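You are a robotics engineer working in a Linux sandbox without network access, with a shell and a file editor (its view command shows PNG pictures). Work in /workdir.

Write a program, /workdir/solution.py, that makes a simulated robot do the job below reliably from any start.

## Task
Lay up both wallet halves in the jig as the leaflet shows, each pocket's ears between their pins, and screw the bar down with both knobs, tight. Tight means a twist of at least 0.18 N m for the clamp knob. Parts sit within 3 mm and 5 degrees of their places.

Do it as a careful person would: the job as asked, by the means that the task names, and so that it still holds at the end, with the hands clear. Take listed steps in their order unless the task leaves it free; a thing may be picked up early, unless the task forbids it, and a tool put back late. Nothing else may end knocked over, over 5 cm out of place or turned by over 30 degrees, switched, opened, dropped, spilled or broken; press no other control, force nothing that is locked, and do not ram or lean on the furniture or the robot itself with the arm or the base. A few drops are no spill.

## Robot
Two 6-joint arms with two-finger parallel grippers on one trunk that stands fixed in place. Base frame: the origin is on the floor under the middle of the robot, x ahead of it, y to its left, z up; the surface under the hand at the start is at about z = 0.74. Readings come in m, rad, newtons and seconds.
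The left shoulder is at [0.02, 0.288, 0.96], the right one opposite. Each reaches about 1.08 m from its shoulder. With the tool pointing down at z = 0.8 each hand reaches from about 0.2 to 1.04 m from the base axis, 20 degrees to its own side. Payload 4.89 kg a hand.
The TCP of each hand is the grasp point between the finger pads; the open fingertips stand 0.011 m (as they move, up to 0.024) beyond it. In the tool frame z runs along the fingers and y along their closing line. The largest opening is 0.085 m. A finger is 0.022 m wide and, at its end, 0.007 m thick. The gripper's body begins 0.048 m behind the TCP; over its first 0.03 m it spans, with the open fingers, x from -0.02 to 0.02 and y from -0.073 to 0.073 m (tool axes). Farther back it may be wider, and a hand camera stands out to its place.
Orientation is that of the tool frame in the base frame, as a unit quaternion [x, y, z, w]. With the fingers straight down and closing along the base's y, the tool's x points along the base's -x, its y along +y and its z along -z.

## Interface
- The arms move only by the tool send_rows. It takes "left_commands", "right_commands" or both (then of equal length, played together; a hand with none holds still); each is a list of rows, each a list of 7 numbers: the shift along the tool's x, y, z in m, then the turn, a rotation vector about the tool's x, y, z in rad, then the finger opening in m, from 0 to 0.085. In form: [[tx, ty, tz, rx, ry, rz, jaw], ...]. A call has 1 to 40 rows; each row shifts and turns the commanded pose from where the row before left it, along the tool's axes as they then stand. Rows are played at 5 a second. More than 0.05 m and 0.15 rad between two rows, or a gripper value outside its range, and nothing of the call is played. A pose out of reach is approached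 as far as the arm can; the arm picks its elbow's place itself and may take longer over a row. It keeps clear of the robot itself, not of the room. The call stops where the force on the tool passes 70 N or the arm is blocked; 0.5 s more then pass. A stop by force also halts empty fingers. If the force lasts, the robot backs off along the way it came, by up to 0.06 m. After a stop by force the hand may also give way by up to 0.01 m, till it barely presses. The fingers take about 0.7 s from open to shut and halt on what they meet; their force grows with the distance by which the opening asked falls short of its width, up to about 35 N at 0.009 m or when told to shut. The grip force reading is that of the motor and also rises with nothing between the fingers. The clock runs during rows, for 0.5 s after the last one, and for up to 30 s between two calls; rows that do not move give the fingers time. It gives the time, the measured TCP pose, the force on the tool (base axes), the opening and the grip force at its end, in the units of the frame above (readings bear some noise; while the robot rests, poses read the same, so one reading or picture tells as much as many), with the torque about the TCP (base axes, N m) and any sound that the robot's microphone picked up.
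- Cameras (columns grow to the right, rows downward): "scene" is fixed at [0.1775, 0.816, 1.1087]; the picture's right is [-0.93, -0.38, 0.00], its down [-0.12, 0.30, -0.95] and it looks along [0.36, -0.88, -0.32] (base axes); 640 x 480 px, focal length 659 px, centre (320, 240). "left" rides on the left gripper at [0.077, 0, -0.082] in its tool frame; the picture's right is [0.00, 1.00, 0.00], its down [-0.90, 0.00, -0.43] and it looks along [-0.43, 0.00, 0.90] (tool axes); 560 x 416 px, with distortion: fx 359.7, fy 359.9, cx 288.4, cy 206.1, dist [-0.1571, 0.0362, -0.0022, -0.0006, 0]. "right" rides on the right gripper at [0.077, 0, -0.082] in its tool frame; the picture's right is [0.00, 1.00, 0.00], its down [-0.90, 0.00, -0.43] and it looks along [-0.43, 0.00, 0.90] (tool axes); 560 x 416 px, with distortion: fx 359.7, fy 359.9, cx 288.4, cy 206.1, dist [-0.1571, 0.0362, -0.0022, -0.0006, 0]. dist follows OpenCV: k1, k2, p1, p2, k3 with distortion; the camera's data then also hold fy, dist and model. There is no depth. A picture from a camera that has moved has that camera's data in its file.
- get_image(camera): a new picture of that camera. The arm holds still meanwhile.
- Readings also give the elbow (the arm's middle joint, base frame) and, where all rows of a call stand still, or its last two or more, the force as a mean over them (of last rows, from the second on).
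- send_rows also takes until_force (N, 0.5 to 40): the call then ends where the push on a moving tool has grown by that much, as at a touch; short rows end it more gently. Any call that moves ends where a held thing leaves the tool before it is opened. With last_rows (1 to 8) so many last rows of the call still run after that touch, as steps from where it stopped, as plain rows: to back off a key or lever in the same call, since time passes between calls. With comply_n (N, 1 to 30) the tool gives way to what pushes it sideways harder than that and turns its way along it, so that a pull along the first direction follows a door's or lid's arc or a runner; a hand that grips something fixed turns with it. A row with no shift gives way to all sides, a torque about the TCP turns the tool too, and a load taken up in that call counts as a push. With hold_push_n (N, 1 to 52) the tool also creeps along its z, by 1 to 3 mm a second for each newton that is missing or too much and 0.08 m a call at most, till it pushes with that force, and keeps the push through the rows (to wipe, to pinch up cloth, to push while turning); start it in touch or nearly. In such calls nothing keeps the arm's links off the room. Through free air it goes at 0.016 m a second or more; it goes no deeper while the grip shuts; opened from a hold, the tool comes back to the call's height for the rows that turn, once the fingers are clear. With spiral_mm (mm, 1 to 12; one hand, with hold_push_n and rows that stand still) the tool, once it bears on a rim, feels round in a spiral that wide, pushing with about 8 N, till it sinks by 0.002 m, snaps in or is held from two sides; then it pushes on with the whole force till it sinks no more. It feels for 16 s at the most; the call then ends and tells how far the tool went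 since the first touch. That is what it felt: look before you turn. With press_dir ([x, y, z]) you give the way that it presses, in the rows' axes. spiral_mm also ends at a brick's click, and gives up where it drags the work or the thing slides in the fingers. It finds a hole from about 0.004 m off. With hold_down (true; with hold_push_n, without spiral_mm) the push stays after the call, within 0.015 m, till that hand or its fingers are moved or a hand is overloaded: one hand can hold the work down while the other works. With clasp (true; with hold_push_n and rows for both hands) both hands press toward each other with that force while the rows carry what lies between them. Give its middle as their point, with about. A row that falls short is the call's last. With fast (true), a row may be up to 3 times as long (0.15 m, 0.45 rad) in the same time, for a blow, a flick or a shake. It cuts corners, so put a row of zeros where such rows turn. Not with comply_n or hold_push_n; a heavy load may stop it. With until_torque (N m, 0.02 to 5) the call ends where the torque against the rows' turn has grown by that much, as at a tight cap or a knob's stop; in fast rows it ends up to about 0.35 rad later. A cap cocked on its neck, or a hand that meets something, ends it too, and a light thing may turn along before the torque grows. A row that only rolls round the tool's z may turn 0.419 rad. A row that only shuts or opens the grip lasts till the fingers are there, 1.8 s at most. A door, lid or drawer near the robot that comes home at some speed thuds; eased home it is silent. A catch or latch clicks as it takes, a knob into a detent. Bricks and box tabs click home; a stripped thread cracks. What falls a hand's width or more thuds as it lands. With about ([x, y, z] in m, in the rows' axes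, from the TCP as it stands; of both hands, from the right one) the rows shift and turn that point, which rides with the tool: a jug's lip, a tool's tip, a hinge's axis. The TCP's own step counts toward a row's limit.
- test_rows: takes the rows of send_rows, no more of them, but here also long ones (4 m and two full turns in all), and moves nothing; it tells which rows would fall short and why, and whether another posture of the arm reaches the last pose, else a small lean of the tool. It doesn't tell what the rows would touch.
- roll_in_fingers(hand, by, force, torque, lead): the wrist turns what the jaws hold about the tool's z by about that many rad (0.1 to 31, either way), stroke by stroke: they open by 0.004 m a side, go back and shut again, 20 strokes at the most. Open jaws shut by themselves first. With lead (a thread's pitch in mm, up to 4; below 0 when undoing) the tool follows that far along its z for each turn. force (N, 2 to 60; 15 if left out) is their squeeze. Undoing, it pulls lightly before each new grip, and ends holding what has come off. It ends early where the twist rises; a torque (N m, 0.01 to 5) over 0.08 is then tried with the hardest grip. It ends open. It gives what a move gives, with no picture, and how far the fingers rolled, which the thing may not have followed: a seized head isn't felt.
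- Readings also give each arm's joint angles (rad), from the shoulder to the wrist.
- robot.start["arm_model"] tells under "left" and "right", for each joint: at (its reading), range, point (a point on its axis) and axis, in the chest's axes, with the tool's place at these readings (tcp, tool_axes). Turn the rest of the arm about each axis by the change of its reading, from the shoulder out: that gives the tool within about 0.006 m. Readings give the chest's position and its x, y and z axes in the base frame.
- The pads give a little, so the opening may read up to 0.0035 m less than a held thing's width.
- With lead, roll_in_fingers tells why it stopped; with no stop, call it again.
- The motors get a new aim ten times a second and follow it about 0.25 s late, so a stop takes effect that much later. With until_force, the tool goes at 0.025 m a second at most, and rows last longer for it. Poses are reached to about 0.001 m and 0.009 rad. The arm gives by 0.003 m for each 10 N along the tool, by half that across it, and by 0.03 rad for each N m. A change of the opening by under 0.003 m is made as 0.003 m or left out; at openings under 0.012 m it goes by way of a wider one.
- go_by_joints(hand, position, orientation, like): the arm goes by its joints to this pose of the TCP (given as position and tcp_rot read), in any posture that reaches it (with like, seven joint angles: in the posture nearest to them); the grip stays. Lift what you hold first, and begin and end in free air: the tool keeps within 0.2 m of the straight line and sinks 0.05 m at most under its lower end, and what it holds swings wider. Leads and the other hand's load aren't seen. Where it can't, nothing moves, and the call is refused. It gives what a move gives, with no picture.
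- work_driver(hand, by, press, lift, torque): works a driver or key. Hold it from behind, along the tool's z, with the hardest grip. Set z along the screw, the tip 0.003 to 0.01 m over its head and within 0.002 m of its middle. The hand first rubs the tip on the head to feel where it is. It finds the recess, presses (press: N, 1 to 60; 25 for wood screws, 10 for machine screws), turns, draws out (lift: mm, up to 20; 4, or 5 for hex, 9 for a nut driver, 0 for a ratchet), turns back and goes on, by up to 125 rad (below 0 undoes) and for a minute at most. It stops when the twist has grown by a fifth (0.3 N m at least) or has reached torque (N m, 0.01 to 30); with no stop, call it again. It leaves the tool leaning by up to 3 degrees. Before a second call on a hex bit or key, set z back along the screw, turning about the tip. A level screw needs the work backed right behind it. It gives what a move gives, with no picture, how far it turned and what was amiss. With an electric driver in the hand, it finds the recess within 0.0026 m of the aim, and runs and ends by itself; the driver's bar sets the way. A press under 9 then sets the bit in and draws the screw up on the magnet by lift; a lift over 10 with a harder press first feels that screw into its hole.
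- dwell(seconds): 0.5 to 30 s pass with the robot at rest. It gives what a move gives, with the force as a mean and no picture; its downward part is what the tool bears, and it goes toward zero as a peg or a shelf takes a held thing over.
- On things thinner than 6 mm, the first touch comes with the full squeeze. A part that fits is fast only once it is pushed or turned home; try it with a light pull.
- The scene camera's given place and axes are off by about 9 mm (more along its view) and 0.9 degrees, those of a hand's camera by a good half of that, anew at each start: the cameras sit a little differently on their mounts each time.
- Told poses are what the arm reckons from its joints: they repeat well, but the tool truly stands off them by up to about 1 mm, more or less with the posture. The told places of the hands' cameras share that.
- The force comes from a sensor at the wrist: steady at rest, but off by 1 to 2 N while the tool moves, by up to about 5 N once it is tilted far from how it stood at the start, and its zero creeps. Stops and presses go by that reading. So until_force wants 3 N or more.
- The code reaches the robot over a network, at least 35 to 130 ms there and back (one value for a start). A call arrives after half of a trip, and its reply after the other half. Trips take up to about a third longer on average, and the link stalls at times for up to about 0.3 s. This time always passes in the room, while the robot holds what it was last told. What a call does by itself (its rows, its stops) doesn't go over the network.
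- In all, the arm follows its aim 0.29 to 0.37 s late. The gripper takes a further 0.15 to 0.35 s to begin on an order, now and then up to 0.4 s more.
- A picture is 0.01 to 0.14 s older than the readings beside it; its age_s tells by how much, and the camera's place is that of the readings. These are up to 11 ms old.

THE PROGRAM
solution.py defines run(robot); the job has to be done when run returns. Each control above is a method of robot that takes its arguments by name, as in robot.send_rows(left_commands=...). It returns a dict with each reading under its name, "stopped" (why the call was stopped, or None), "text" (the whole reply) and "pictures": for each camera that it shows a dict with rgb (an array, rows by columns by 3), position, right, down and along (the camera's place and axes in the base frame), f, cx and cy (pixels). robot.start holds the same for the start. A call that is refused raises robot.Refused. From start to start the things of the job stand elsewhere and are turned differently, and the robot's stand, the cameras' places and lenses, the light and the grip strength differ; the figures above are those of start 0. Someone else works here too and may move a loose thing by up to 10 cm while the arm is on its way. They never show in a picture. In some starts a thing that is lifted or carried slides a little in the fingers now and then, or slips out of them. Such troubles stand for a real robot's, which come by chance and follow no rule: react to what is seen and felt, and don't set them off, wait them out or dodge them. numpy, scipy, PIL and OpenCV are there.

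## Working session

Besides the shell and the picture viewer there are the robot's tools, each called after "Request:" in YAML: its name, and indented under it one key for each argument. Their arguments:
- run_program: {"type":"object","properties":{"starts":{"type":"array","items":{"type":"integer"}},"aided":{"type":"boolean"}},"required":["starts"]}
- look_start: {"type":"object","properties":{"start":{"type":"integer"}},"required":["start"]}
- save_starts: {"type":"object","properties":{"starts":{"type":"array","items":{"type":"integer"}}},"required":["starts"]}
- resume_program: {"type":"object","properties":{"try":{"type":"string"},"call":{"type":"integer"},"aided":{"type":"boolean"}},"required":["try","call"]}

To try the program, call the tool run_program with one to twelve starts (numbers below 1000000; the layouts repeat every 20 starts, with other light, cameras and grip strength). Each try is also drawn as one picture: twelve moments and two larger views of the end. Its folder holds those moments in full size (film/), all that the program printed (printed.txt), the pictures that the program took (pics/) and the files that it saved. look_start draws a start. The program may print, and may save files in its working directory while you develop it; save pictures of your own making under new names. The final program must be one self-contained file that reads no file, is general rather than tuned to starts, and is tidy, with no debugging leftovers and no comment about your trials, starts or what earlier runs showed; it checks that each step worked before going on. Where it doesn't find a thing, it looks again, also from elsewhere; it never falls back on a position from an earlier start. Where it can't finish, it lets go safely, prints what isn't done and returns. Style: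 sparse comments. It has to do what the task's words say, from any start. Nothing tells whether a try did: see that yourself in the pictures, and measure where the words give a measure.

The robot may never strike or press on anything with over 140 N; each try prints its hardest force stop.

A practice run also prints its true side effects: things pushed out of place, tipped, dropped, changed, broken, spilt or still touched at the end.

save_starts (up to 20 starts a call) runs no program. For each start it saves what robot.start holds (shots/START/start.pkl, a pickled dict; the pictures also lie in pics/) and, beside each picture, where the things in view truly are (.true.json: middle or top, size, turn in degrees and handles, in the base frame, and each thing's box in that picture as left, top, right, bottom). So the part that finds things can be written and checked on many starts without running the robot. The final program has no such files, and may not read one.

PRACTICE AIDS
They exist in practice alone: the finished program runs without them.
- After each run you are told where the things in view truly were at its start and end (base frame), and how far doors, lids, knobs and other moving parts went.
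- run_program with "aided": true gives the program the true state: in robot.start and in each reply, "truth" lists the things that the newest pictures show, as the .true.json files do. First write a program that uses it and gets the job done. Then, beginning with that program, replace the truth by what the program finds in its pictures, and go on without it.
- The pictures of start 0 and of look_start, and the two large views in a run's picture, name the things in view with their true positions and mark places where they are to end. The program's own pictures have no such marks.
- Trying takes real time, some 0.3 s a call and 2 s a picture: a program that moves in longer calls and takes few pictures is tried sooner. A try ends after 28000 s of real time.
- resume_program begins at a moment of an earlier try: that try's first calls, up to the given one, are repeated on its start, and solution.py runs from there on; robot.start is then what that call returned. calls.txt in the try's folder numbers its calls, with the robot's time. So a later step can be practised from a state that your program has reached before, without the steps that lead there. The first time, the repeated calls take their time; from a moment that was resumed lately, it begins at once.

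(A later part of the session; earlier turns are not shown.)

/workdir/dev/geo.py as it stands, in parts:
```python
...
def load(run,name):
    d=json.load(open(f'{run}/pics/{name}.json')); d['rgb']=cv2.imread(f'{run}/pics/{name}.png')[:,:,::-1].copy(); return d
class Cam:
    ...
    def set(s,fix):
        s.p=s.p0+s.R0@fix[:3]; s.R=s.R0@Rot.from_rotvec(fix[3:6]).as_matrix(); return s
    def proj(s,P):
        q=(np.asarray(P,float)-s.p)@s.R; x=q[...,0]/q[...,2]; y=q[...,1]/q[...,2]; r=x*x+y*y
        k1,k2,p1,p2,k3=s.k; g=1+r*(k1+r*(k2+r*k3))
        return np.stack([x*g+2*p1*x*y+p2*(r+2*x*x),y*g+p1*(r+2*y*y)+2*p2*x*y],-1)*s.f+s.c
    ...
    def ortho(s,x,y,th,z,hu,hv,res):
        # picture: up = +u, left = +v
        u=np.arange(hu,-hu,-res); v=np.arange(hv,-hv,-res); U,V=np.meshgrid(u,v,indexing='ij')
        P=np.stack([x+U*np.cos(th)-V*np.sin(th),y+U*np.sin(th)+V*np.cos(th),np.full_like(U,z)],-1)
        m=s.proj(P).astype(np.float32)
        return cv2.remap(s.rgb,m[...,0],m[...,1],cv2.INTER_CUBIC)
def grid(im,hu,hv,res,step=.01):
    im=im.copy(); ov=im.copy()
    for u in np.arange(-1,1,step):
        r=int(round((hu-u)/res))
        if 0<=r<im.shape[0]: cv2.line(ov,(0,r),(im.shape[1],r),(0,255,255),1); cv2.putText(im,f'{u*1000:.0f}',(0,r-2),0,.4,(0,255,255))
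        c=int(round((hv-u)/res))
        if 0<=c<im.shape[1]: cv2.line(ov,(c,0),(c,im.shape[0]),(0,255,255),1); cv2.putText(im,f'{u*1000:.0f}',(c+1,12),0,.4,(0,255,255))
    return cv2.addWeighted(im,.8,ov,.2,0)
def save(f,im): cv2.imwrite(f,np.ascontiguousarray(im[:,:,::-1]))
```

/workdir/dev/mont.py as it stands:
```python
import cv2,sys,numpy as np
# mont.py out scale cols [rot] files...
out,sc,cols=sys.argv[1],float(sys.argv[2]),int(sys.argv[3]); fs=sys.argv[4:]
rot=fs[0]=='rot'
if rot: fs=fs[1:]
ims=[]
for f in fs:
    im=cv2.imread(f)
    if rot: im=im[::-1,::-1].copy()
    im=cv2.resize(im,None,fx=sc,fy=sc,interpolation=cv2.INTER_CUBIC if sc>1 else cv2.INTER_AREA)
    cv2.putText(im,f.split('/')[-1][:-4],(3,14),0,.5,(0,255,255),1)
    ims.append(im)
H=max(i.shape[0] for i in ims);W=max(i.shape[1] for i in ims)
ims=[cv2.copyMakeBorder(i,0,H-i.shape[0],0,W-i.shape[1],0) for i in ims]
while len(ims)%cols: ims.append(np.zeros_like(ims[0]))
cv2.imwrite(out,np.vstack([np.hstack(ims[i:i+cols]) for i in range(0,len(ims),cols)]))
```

```bash
cd /workdir; P=runs/004_start12/pics; ls $P/*.png | xargs -n1 basename | tr '\n' ' '; python3 dev/mont.py dev/m.png .6 6 rot $(ls $P/*_left.png | tail -n +2)
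```

```text
000_left.png 000_right.png 000_scene.png 006_left.png 008_left.png 011_left.png 013_left.png 016_left.png 018_left.png 021_left.png 023_left.png 025_left.png 028_left.png 030_left.png 033_left.png 035_left.png 039_left.png 041_left.png 043_left.png 046_left.png 048_left.png 053_right.png 055_right.png 058_right.png 060_right.png 063_right.png 065_right.png 068_right.png 070_right.png 072_right.png 075_right.png 077_right.png 080_right.png 082_right.png 086_right.png 088_right.png 090_right.png 093_right.png 095_right.png 097_right.png 
```

View /workdir/dev/m.png

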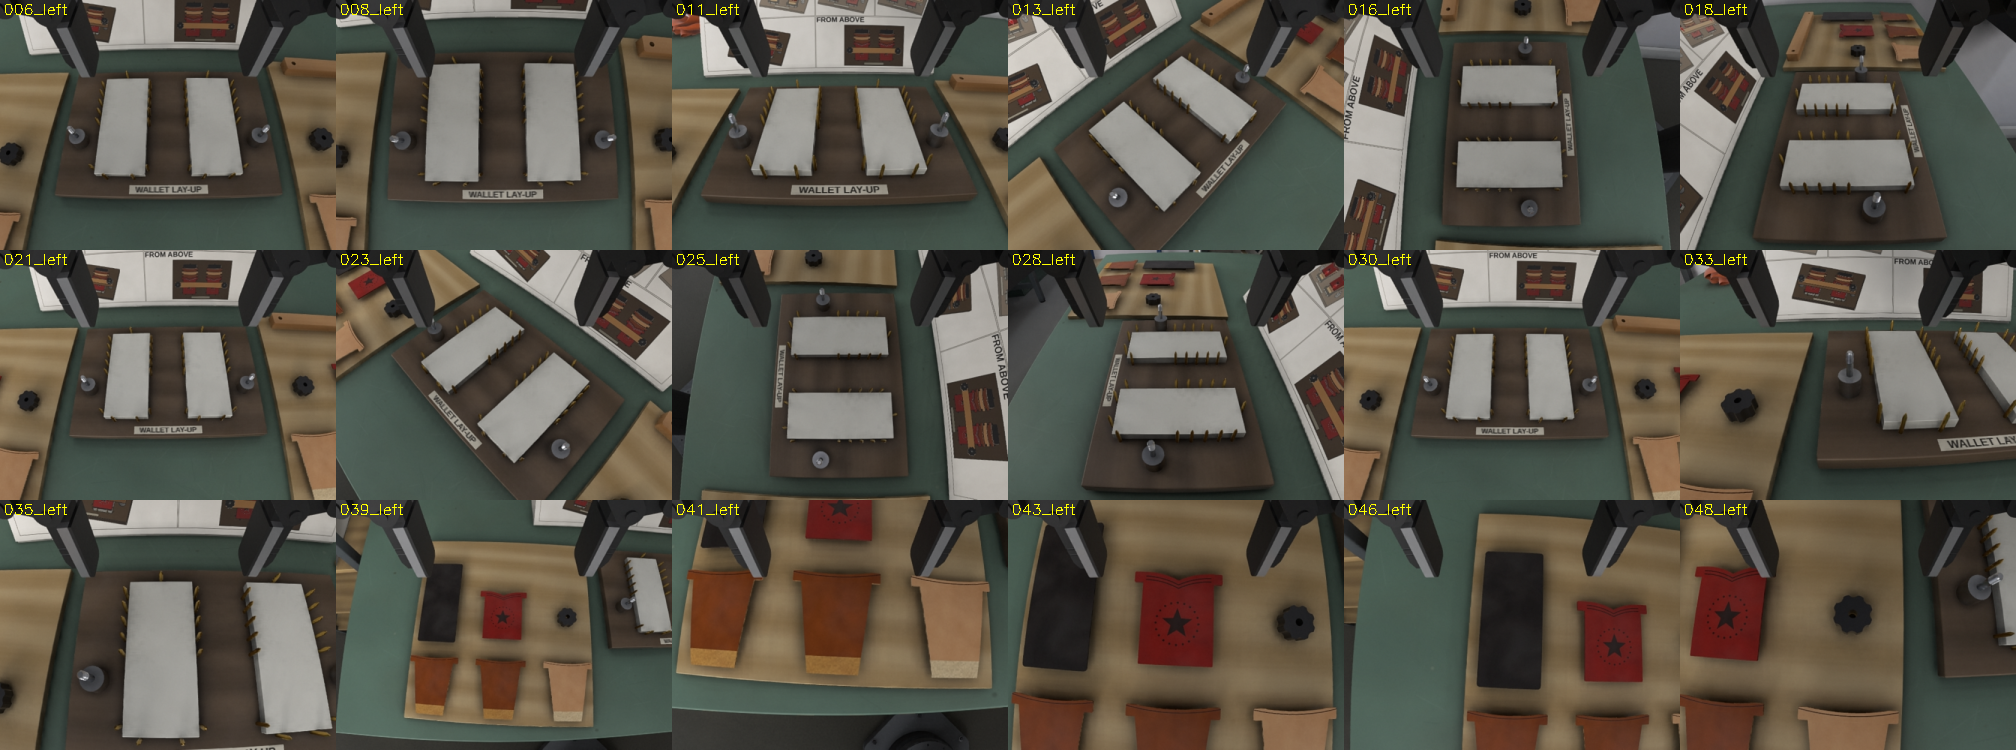

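```bash
cd /workdir/dev; cat > ba.py <<'E'
from geo import *
import glob,os
run='../runs/004_start12'
names={h:sorted(os.path.basename(f)[:-4] for f in glob.glob(f'{run}/pics/*_{h}.png'))[1:] for h in ('left','right')}
def model(m):
    # m: u0,u1,vin,vout,ztop ; returns points, outward normals
    u0,u1,vi,vo,z=m; P=[];N=[]
    for sg in (1,-1):
        for t in np.linspace(.04,.96,24):
            P+= [[u0+(u1-u0)*t,sg*vi,z],[u0+(u1-u0)*t,sg*vo,z]]; N+=[[0,-sg,0],[0,sg,0]]
        for t in np.linspace(.08,.92,12):
            P+= [[u0,sg*(vi+(vo-vi)*t),z],[u1,sg*(vi+(vo-vi)*t),z]]; N+=[[-1,0,0],[1,0,0]]
    return np.array(P)+[.625,.02,0],np.array(N,float)
def measure(cam,P,N,rng):
    g=cam.rgb.astype(np.float32).min(2)
    uv=cam.proj(P); T=np.cross(N,[0,0,1]); t=cam.proj(P+T*1e-4)-uv; n=np.c_[t[:,1],-t[:,0]]; n/=np.linalg.norm(n,axis=1)[:,None]
    n*=np.sign(((cam.proj(P+N*1e-4)-uv)*n).sum(1))[:,None]
    s=np.arange(-rng,rng+.01,.25); q=uv[:,None]+n[:,None]*s[None,:,None]
    pr=map_coordinates(g,[q[...,1],q[...,0]],order=1,mode='nearest')
    from scipy.ndimage import gaussian_filter1d
    d=-gaussian_filter1d(pr,3,axis=1,order=1,mode='nearest')*4; i=d.argmax(1)
    ok=(d.max(1)>15)&(i>0)&(i<len(s)-1)&(((cam.p-P)*N).sum(1)<0)&(uv[:,0]>5)&(uv[:,0]<555)&(uv[:,1]>5)&(uv[:,1]<410)
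    ii=np.clip(i,1,len(s)-2); r=np.arange(len(i)); a,b,c=d[r,ii-1],d[r,ii],d[r,ii+1]
    off=s[ii]+.25*.5*(a-c)/(a-2*b+c-1e-9)
    return uv+n*off[:,None],n,ok
if __name__=='__main__':
    cams={h:[Cam(load(run,n)) for n in names[h][:13]] for h in names}
    x=np.r_[np.zeros(12),-.062,.072,.025,.083,.765]
    for rng in (14,10,6,4,3,3):
        P,N=model(x[12:]); obs=[]
        for k,h in enumerate(cams):
            for c in cams[h]: c.set(x[6*k:6*k+6]); obs.append((k,c,*measure(c,P,N,rng)))
        def res(x,sep=False):
            P,N=model(x[12:]); R=[]
            for k,c,q,n,ok in obs:
                c.set(x[6*k:6*k+6]); R.append(((c.proj(P)-q)*n).sum(1)[ok])
            return R if sep else np.concatenate(R)
        o=least_squares(res,x,loss='cauchy',f_scale=rng/8,x_scale=1e-3); x=o.x
        print(rng,np.median(abs(o.fun)),len(o.fun),(x*1000).round(2))
    print([round(float(np.median(abs(r))),2) for r in res(x,True)])
    np.save('fix12.npy',x)
E
python3 ba.py
```

```text
14 0.23308051213188288 2313 [  1.76  -6.9   -8.73  -7.44  11.64   6.23   1.58   1.45  -2.68  -3.92
   3.42  12.21 -65.75  69.62  26.48  85.68 767.19]
10 0.2419848705427619 2312 [  1.74  -6.88  -8.71  -7.17  11.62   6.08   1.66   1.47  -2.63  -3.67
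   3.32  12.48 -65.75  69.63  26.49  85.67 767.14]
6 0.23586389162746396 2312 [  1.74  -6.91  -8.59  -7.12  11.61   6.11   1.65   1.52  -2.51  -3.32
   3.33  12.44 -65.75  69.61  26.5   85.66 767.05]
4 0.22897596498234118 2312 [  1.73  -6.94  -8.45  -7.04  11.6    6.14   1.67   1.55  -2.38  -2.96
   3.29  12.39 -65.75  69.58  26.51  85.65 766.95]
3 0.22565827463061472 2311 [  1.73  -6.97  -8.33  -6.95  11.61   6.17   1.69   1.54  -2.26  -2.76
   3.21  12.36 -65.74  69.57  26.52  85.64 766.85]
3 0.225578921271965 2311 [  1.73  -6.97  -8.33  -6.95  11.61   6.17   1.69   1.54  -2.26  -2.76
   3.21  12.36 -65.74  69.57  26.52  85.64 766.85]
[0.16, 0.25, 0.17, 0.09, 0.34, 0.33, 0.23, 0.08, 0.23, 0.39, 0.21, 0.17, 0.07, 0.2, 0.32, 0.24, 0.29, 0.27, 0.79, 0.06, 0.22, 0.58, 0.45, 0.35, 0.34, 0.12]
```

```bash
cd /workdir/dev; cat > o1.py <<'E'
from ba import *
x=np.load('fix12.npy')
cams=[Cam(load(run,n),x[6*k:6*k+6]) for k,h in enumerate(names) for n in names[h][:11]]
res=.0002
out=[]
for z in (.757,.767,.777):
    A=np.array([c.ortho(.625,.02+.07,0,z,.095,.07,res) for c in cams])
    out.append(grid(np.clip(np.median(A,0)*1.5,0,255).astype(np.uint8),.095,.14,res))
save('m.png',np.hstack(out))
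# vertical slices: plane v=const through pins and u=const through studs
def vert(c,o,d,h,z0,z1,res):
    s=np.arange(h,-h,-res); z=np.arange(z1,z0,-res); Z,S=np.meshgrid(z,s,indexing='ij')
    P=np.stack([o[0]+S*d[0],o[1]+S*d[1],Z],-1); m=c.proj(P).astype(np.float32)
    return np.clip(cv2.remap(c.rgb,m[...,0],m[...,1],cv2.INTER_CUBIC)*1.6,0,255).astype(np.uint8)
L=lambda n,k:Cam(load(run,n),x[6*k:6*k+6])
out=[]
def vg(im,h,z1,res):
    return grid(im,z1-.7,h,res)
out.append(vg(vert(L('018_left',0),(.625,.02+.0885),(1,0),.09,.74,.81,.00015),.09,.81,.00015))
out.append(vg(vert(L('075_right',1),(.625,.02-.0885),(1,0),.09,.74,.81,.00015),.09,.81,.00015))
out.append(vg(vert(L('033_left',0),(.625-.025,.02+.08),(0,1),.09,.74,.81,.00015),.09,.81,.00015))
save('m2.png',np.vstack(out))
E
python3 o1.py
```

```text
(no output)
```

View /workdir/dev/m.png

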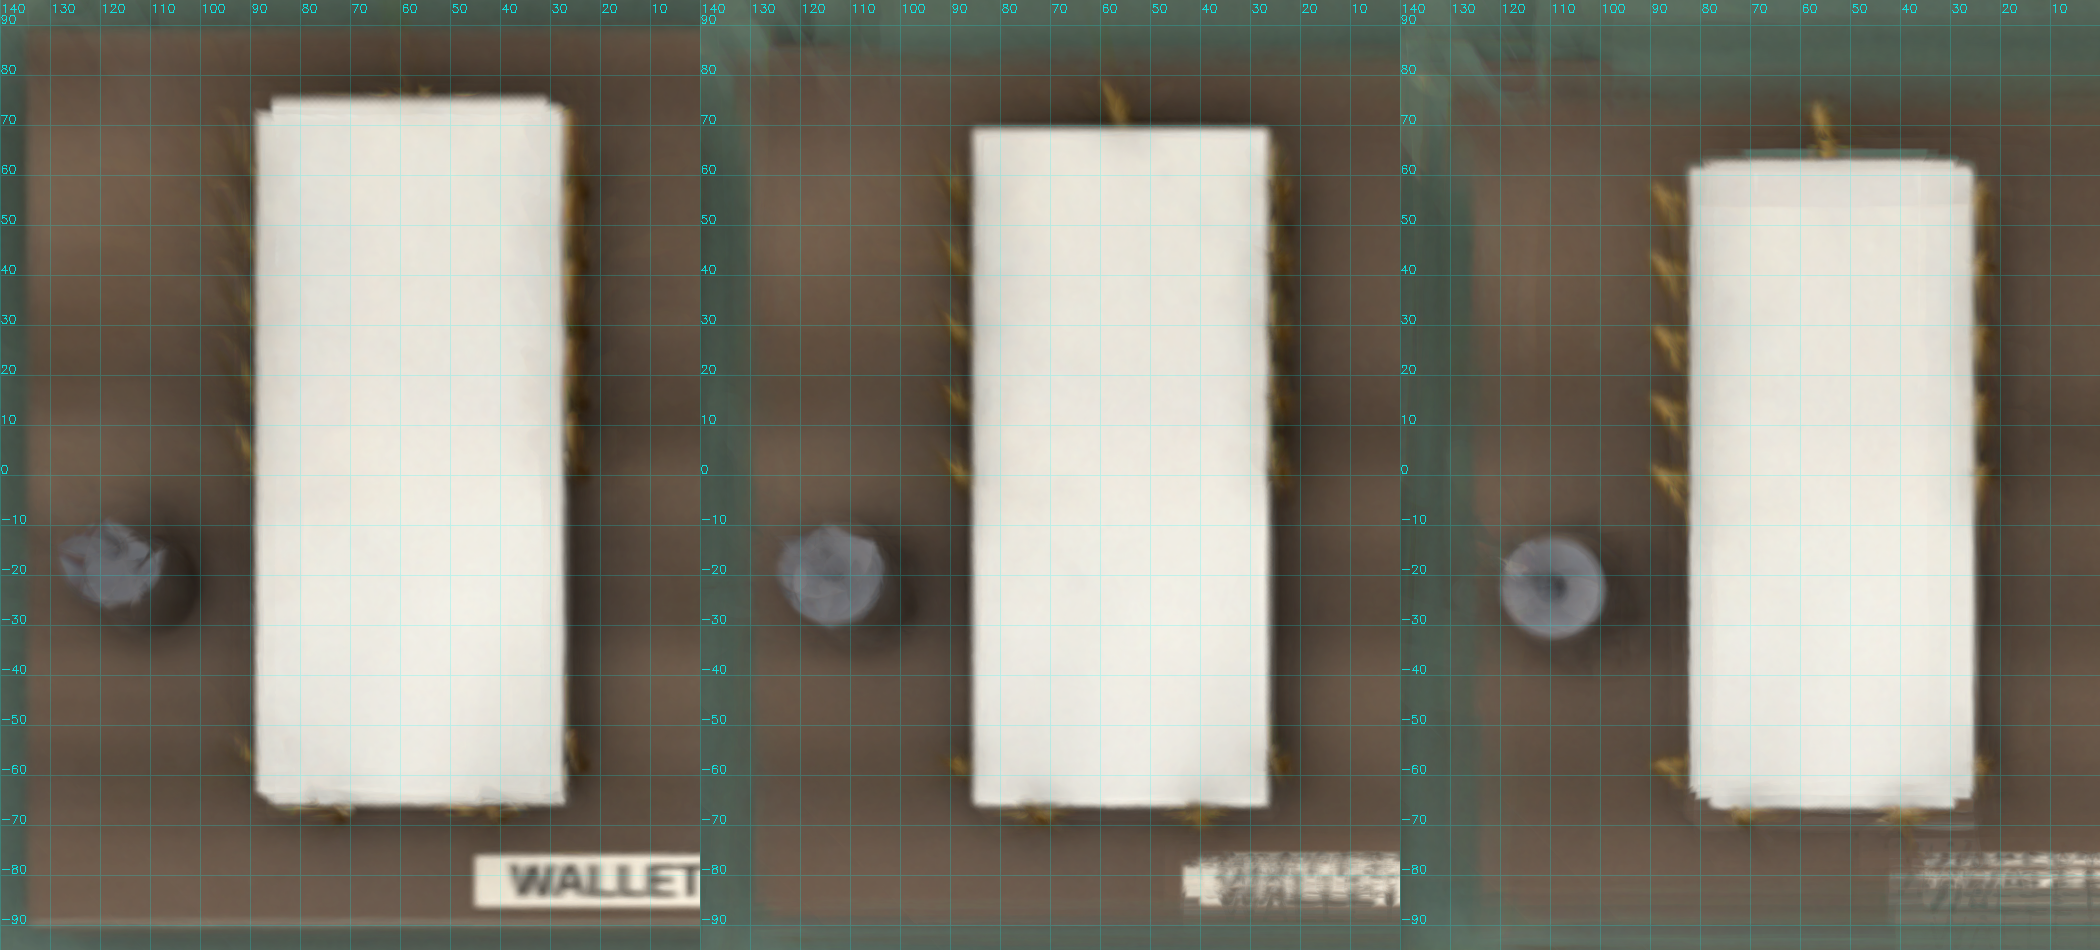

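View /workdir/dev/m2.png

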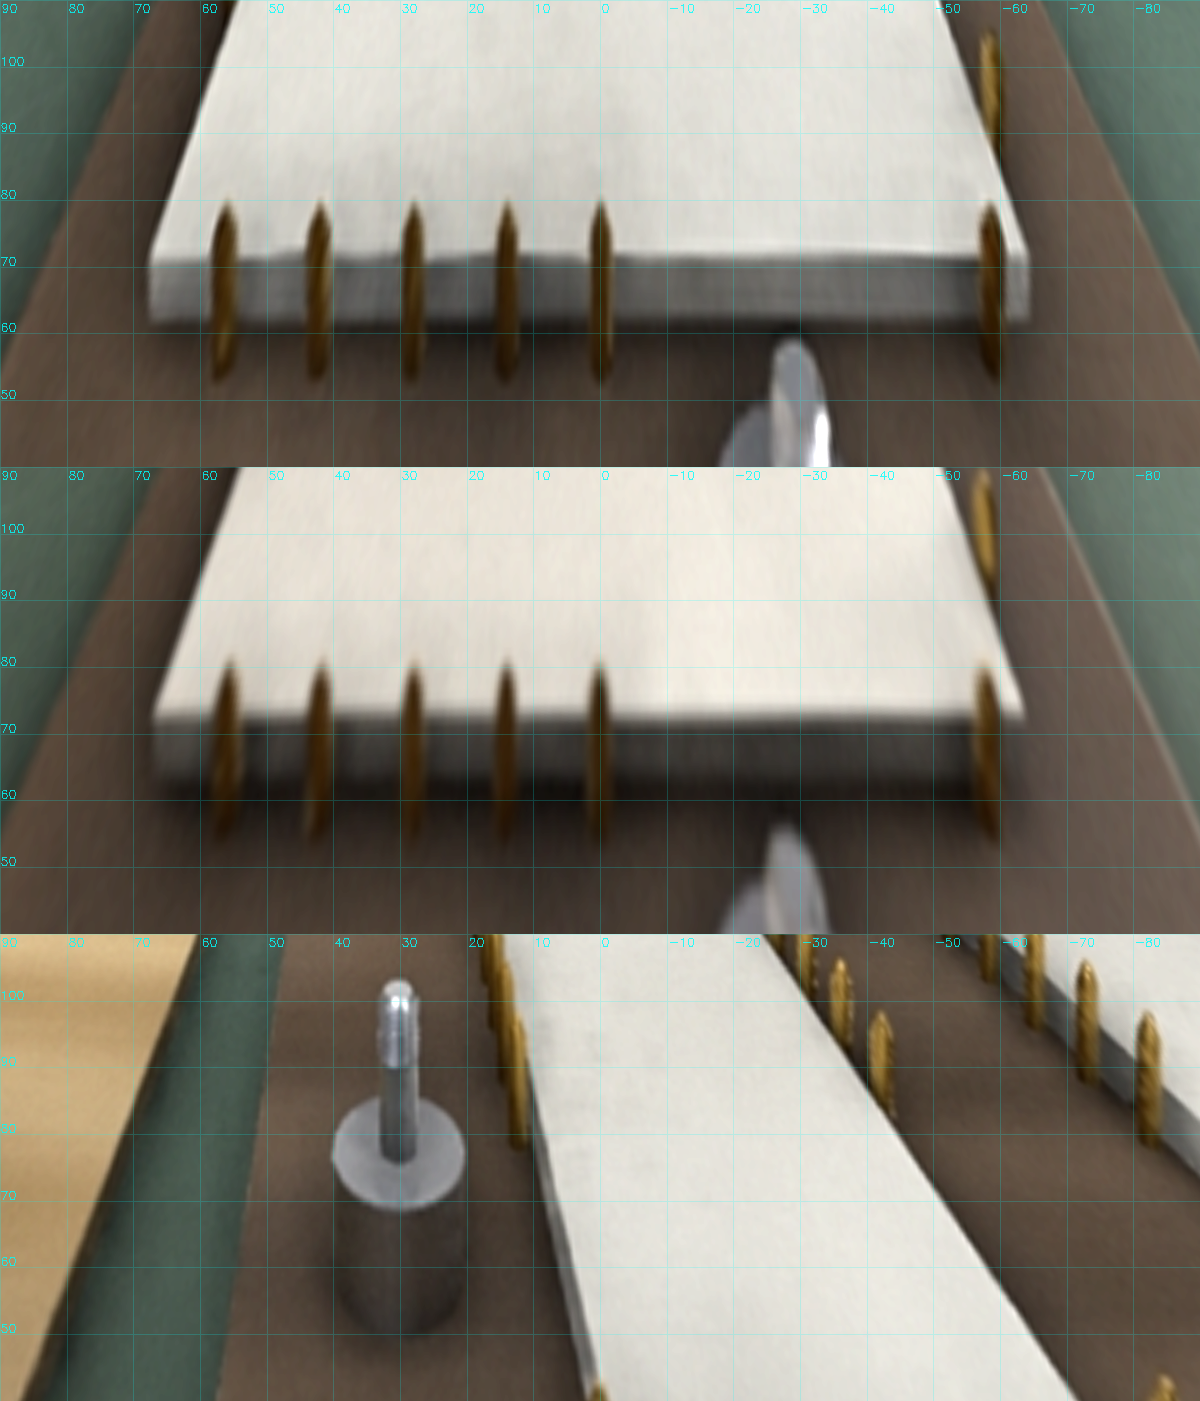

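```bash
cd /workdir/dev; cat > o2.py <<'E'
from ba import *
x=np.load('fix12.npy')
L=lambda n,k:Cam(load(run,n),x[6*k:6*k+6])
res=.00015
def o(c,x,y,th,z,hu=.055,hv=.048): return grid(np.clip(c.ortho(x,y,np.radians(th),z,hu,hv,res)*1.5,0,255).astype(np.uint8),hu,hv,res)
a=np.hstack([o(L('041_left',0),.475,.335,-3,.761),o(L('043_left',0),.589,.329,-3,.761),o(L('048_left',0),.584,.227,-3,.766)])
b=np.hstack([o(L('088_right',1),.488,-.286,-1,.761),o(L('090_right',1),.602,-.288,-1,.761),o(L('097_right',1),.728+.11*np.sin(np.radians(1)),-.289+.11,-1,.766)])
save('m.png',np.vstack([a,b]))
E
python3 o2.py
```

```text
(no output)
```

View /workdir/dev/m.png

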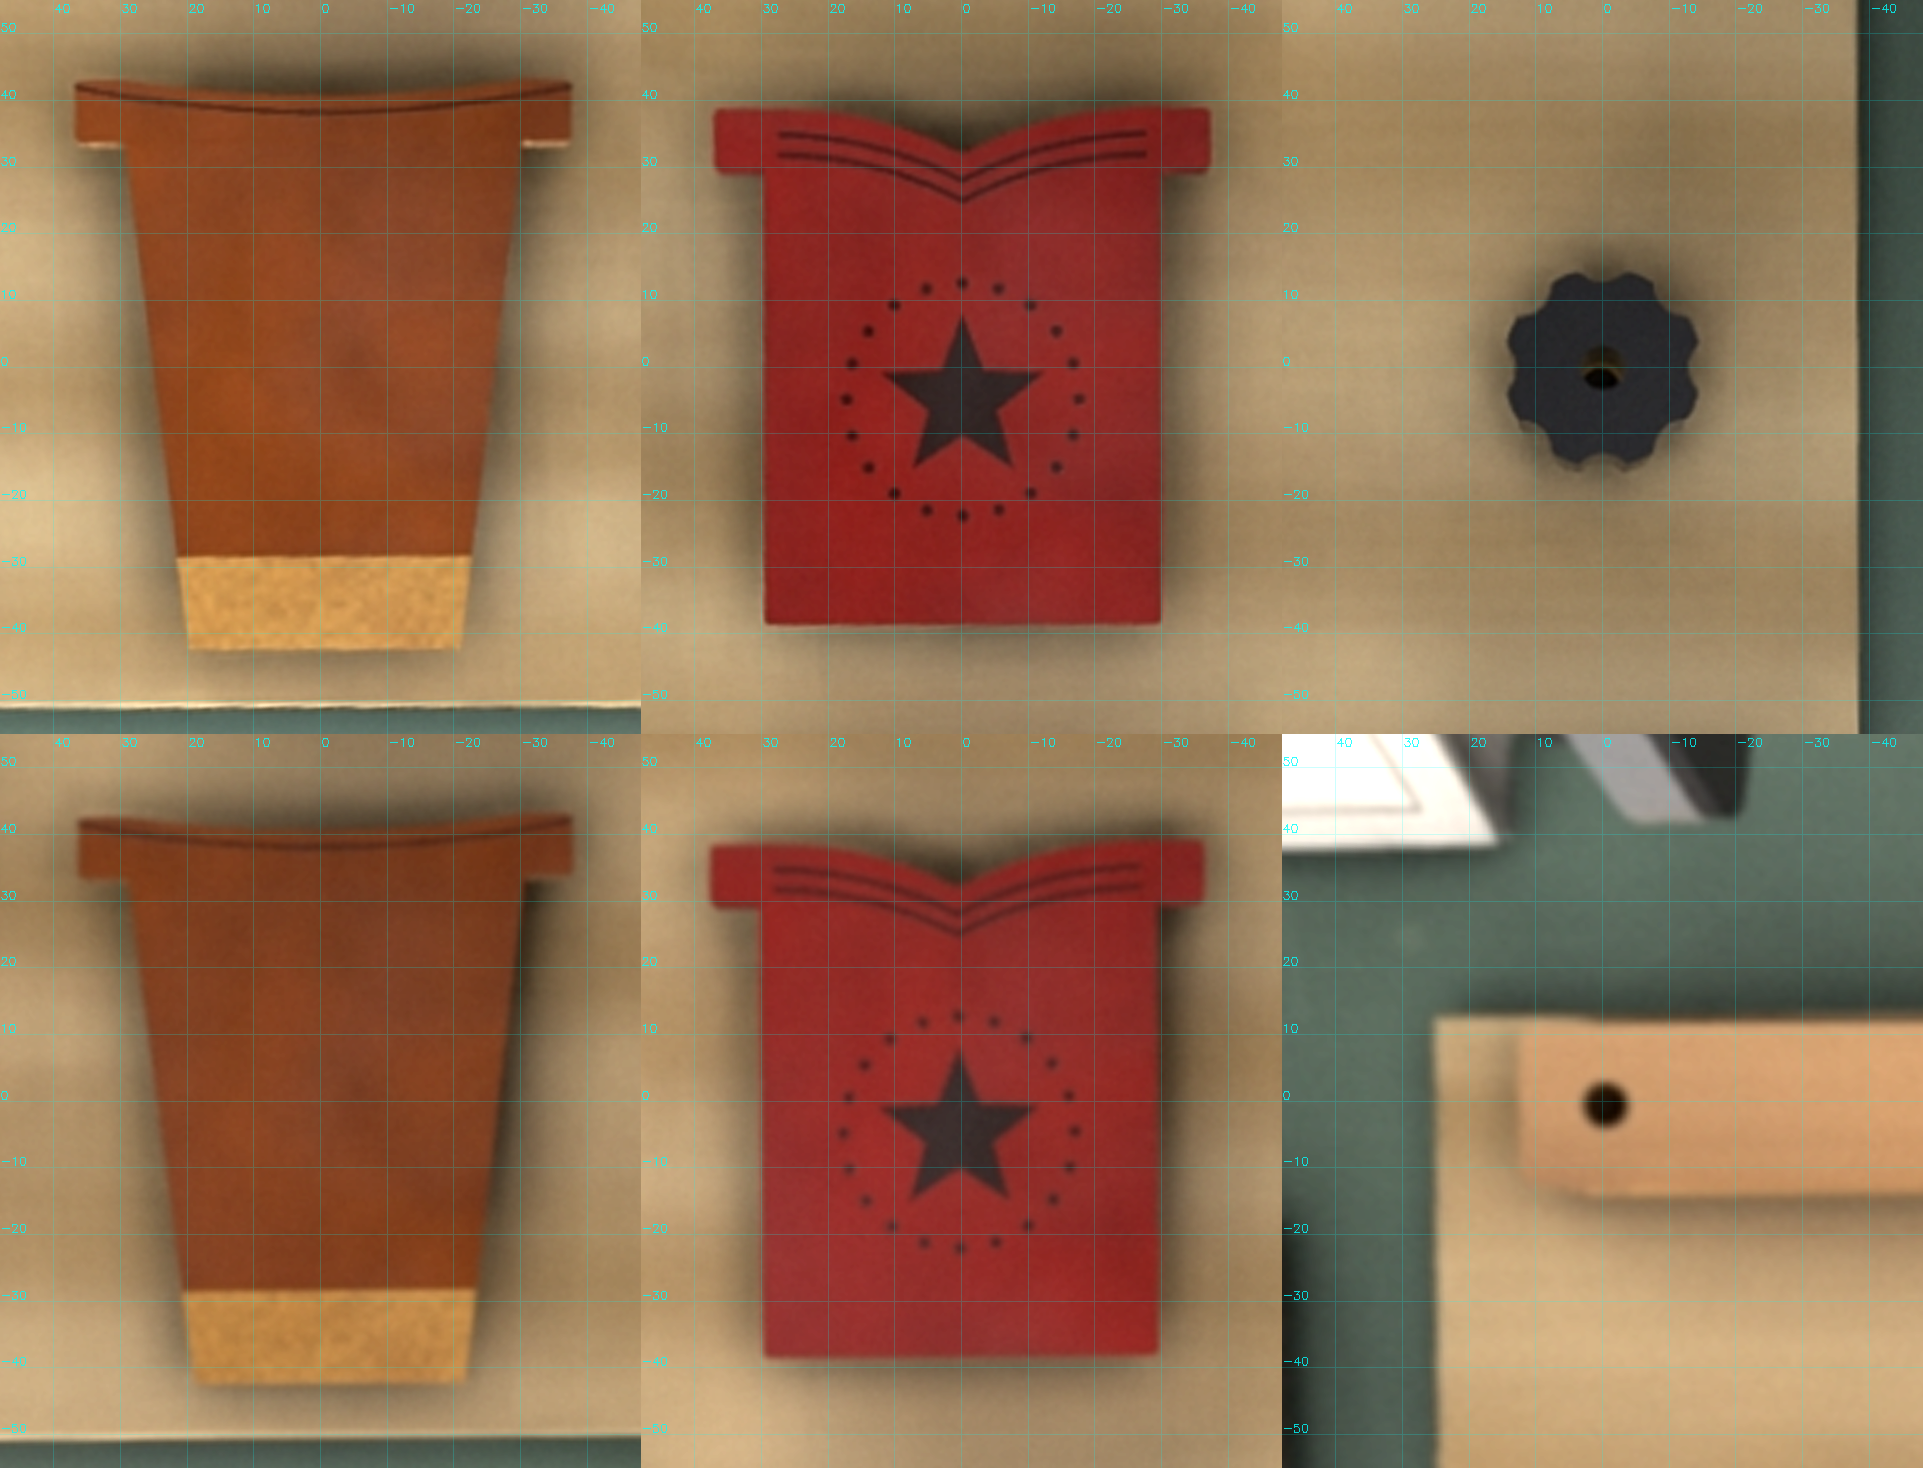

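```bash
cd /workdir; cat > dev/bot.txt <<'E'
import numpy as np, pickle
from scipy.spatial.transform import Rotation as Rot

def down(yaw=0.0, pitch=0.0):
    return Rot.from_euler('z', yaw) * Rot.from_euler('y', -pitch) * Rot.from_quat([0, 1, 0, 0])
def tip(gap):
    return .011 + np.sqrt(.0575**2 - (.037 - (.0854 - gap) / 2)**2) - .044
def at(x, y, th, u, v):
    return np.array([x + u * np.cos(th) - v * np.sin(th), y + u * np.sin(th) + v * np.cos(th)])
class Bot:
    def __init__(s, robot):
        s.r = robot; s.last = dict(robot.start); s.jaw = {'left': .085, 'right': .085}; s.n = 0
    def pose(s, h):
        return np.array(s.last[h + '_position']), Rot.from_quat(s.last[h + '_tcp_rot'])
    def show(s, h, out, tag=''):
        s.last.update(out)
        print(tag, h, out[h+'_position'], out[h+'_tcp_rot'], out['stopped'], 'F', out[h+'_force'], out[h+'_ft_torque'], out[h+'_finger_gap'], out[h+'_gripper_force'], [l for l in out['text'].split('\n') if not l.startswith(('t:', 'left', 'right', 'chest'))])
    def move(s, h, p, R, jaw=None, step=0.04, still=0, **kw):
        p0, R0 = s.pose(h)
        if jaw is not None: s.jaw[h] = jaw
        p = np.array(p, float); rv = (R0.inv() * R).as_rotvec()
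        n = int(max(1, np.ceil(np.linalg.norm(p - p0) / step), np.ceil(np.linalg.norm(rv) / .14)))
        rows = []; Rc = R0
        for i in range(n):
            rows.append(list(map(float, [*Rc.inv().apply((p - p0) / n), *(rv / n), s.jaw[h]])))
            Rc = Rc * Rot.from_rotvec(rv / n)
        rows += [[0,0,0,0,0,0,s.jaw[h]]]*still
        out = s.r.send_rows(**{h + '_commands': rows}, **kw)
        s.last.update(out)
        p1, R1 = s.pose(h)
        print(h, 'to', p.round(4), 'err', ((p1 - p) * 1000).round(1), ((R.inv() * R1).as_rotvec()*1000).round(), out['stopped'], out[h+'_force'], out[h+'_finger_gap'], out[h+'_gripper_force'], [l for l in out['text'].split('\n') if not l.startswith(('t:', 'left', 'right', 'chest'))])
        return out
    def grip(s, h, jaw):
        s.jaw[h] = jaw
        s.show(h, s.r.send_rows(**{h + '_commands': [[0,0,0,0,0,0,jaw]]}), 'grip')
    def pic(s, c):
        o = s.r.get_image(camera=c)
        o['last'] = {k: v for k, v in s.last.items() if k != 'pictures'}
        pickle.dump(o, open(f'pic{s.n:02d}.pkl', 'wb')); s.n += 1
        return o
E
cat dev/bot.txt > solution.py; cat >> solution.py <<'E'
def run(robot):
    b = Bot(robot); h = 'left'
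    T = robot.start['truth']
    b.move('right', [.5, -.4, 1.05], down())
    for i in range(4): b.move(h, [.6, .3, .9], down())
    b.grip(h, .085); b.grip(h, .085)
    b.move(h, [.55, .3, .9], down(), still=3)
    b.move(h, [.55, .3, .9], down(), still=3)
    def get(n, k=0):
        t = sorted([t for t in T if t['name'] == n and t['centre'][1] > .02], key=lambda t: t['centre'][1])[k]
        return t['centre'][0], t['centre'][1], np.radians(t['yaw'] + 90)
    z = .766
    for n, k, gu, w, pu in (('black lining', 0, -.044, .06, .002), ('tan skived pocket', 0, .038, .075, .011), ('natural skived pocket', 0, .038, .075, -.003), ('tan skived pocket', 1, .038, .075, -.017), ('red tooled pocket', 0, .034, .075, -.027)):
        print('==', n)
        x, y, th = get(n, k); g = at(x, y, th, gu, 0); zg = .754 + tip(w)
        b.move(h, [*g, .83], down(th), jaw=min(.085, w + .012)); b.pic(h)
        b.move(h, [*g, zg], down(th), step=.02); b.move(h, [*g, zg], down(th)); b.pic(h)
        b.grip(h, w - .004); b.pic(h)
        b.move(h, [*g, .83], down(th), step=.02); b.pic(h)
        q = at(.625, .02, 0, pu + gu, .056)
        b.move(h, [*q, .83], down(0))
        zp = zg - .758 + z
        b.move(h, [*q, zp + .018], down(0), step=.02); b.move(h, [*q, zp + .018], down(0)); b.pic(h)
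        b.move(h, [*q, zp + .003], down(0), step=.003, until_force=4)
        b.move(h, [*q, zp - .003], down(0), step=.0005, until_force=3); b.pic(h)
        b.grip(h, w + .007)
        b.move(h, [*q, .84], down(0), step=.02); o = b.pic(h)
        print([t for t in o['truth'] if t['name'] == n and abs(t['centre'][1] - .076) < .04])
        z += .002
    b.move(h, [.6, .06, .88], down(0, -.2)); b.pic(h)
E
```

```text
(no output)
```

Request:
run_program:
  starts: [12]
  aided: true

```text
start 12: the program ran to its end; ended at 112 s after 106 calls; force stops 0; side effects: none; picture: runs/005_start12/film.png
truly, at the start (base frame, m): wallet jig middle [0.625, 0.02, 0.77], turned -90.0 degrees; black lining middle [0.614, 0.43, 0.759], turned -93.0 degrees; tan skived pocket middle [0.475, 0.335, 0.759], turned -93.0 degrees; natural skived pocket middle [0.47, 0.233, 0.759], turned -93.0 degrees; tan skived pocket middle [0.481, 0.436, 0.759], turned -93.0 degrees; red tooled pocket middle [0.589, 0.329, 0.759], turned -93.0 degrees; black lining middle [0.621, -0.39, 0.759], turned -91.0 degrees; tan skived pocket middle [0.487, -0.388, 0.759], turned -91.0 degrees; natural skived pocket middle [0.489, -0.184, 0.759], turned -91.0 degrees; tan skived pocket middle [0.488, -0.286, 0.759], turned -91.0 degrees; red tooled pocket middle [0.602, -0.288, 0.759], turned -91.0 degrees; clamp bar middle [0.728, -0.289, 0.757], turned -91.0 degrees; clamp knob middle [0.584, 0.227, 0.757], turned -93.0 degrees; clamp knob middle [0.603, -0.186, 0.757], turned -91.0 degrees; parts board middle [0.577, 0.33, 0.749], turned -93.0 degrees; parts board middle [0.59, -0.287, 0.749], turned -91.0 degrees
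truly, at the end (base frame, m): wallet jig middle [0.625, 0.02, 0.77], turned -90.0 degrees; black lining middle [0.627, 0.076, 0.768], turned -90.0 degrees; tan skived pocket middle [0.636, 0.076, 0.769], turned -90.0 degrees; natural skived pocket middle [0.622, 0.075, 0.771], turned -90.0 degrees; tan skived pocket middle [0.608, 0.077, 0.773], turned -90.0 degrees; red tooled pocket middle [0.598, 0.076, 0.774], turned -90.0 degrees; black lining middle [0.621, -0.39, 0.759], turned -91.0 degrees; tan skived pocket middle [0.487, -0.388, 0.759], turned -91.0 degrees; natural skived pocket middle [0.489, -0.184, 0.759], turned -91.0 degrees; tan skived pocket middle [0.488, -0.286, 0.759], turned -91.0 degrees; red tooled pocket middle [0.602, -0.288, 0.759], turned -91.0 degrees; clamp bar middle [0.728, -0.289, 0.757], turned -91.0 degrees; clamp knob middle [0.584, 0.227, 0.757], turned -93.0 degrees; clamp knob middle [0.603, -0.186, 0.757], turned -91.0 degrees; wallet leaflet middle [0.872, 0.057, 0.873], turned -90.0 degrees; parts board middle [0.577, 0.33, 0.749], turned -93.0 degrees
 4 (left hand): the force on the tool changed by as much as was asked; the commanded pose now lies on the row's line, as far along as the tool got"]
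grip left [0.6462, 0.0766, 0.7855] [0.0, 1.0, 0.004, 0.0] None F [0.2, 0.5, 0.1] [-0.09, 0.02, 0.01] 0.082 0.1 []
left to [0.646 0.076 0.84 ] err [-0.7  0.2  0.7] [6. 2. 0.] None [-0.6, 0.7, -0.6] 0.082 0.0 []
[{'name': 'tan skived pocket', 'centre': [0.636, 0.076, 0.769], 'size': [0.075, 0.086, 0.002], 'yaw': -90.0, 'tilt': 0, 'foot_top_z': [0.769, 0.77]}, {'name': 'tan skived pocket', 'centre': [0.608, 0.077, 0.773], 'size': [0.075, 0.086, 0.002], 'yaw': -90.0, 'tilt': 0, 'foot_top_z': [0.772, 0.773]}]
== red tooled pocket
left to [0.623  0.3272 0.83  ] err [-1.   0.7 -0.3] [-4. -6. -4.] None [0.0, -0.3, -0.1] 0.0848 0.0 []
left to [0.623  0.3272 0.7689] err [-0.2 -0.5 -0. ] [6. 4. 6.] None [0.9, 0.5, -0.1] 0.0848 0.0 []
left to [0.623  0.3272 0.7689] err [ 0.5 -0.1 -0. ] [-6. -2. -4.] None [0.4, 0.3, -0.3] 0.0848 0.1 []
grip left [0.6234, 0.327, 0.769] [0.024, 1.0, 0.003, 0.001] None F [0.6, 0.5, -0.1] [-0.07, 0.09, 0.02] 0.0748 18.9 []
left to [0.623  0.3272 0.83  ] err [-0.1  0.3  0. ] [-2.  2. -4.] None [-0.2, 0.8, -0.3] 0.0748 18.7 []
left to [0.632 0.076 0.83 ] err [-1.5 -0.3  0.8] [2. 0. 6.] None [0.6, 0.3, -1.0] 0.0748 18.3 []
left to [0.632  0.076  0.8029] err [0.4 0.6 1. ] [ 4. -2. -2.] None [-0.2, -0.4, -0.3] 0.0748 18.8 []
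left to [0.632  0.076  0.8029] err [-0.6  0.  -0.2] [ 4.  0. -2.] None [-0.2, -0.2, -0.5] 0.0748 18.7 []
left to [0.632  0.076  0.7879] err [ 0.5 -0.2 -0.4] [-6.  2. -2.] None [-0.1, 0.6, -0.3] 0.0748 18.8 []
left to [0.632  0.076  0.7819] err [ 0.5 -0.4  4.4] [-6.  2. -2.] stopped in row 7 (left hand): the force on the tool changed by as much as was asked; the commanded pose now lies on the row's line, as far along as the tool got [0.2, 1.0, 0.1] 0.0748 19.0 ["stopped in row 7 (left hand): the force on the tool changed by as much as was asked; the commanded pose now lies on the row's line, as far along as the tool got"]
grip left [0.6325, 0.0757, 0.7864] [0.004, 1.0, 0.003, -0.002] None F [-0.3, 0.7, 0.0] [-0.1, -0.04, 0.01] 0.082 0.1 []
left to [0.632 0.076 0.84 ] err [-0.4 -0.2  0.2] [ 4. -2. -2.] None [-1.4, 0.9, -1.2] 0.082 0.1 []
[{'name': 'red tooled pocket', 'centre': [0.598, 0.076, 0.774], 'size': [0.075, 0.078, 0.002], 'yaw': -90.0, 'tilt': 0, 'foot_top_z': [0.773, 0.775]}]
left to [0.6  0.06 0.88] err [-0.4  0.4 -0.4] [ 2. -6. -2.] None [1.3, 0.3, -1.2] 0.082 0.2 []
```

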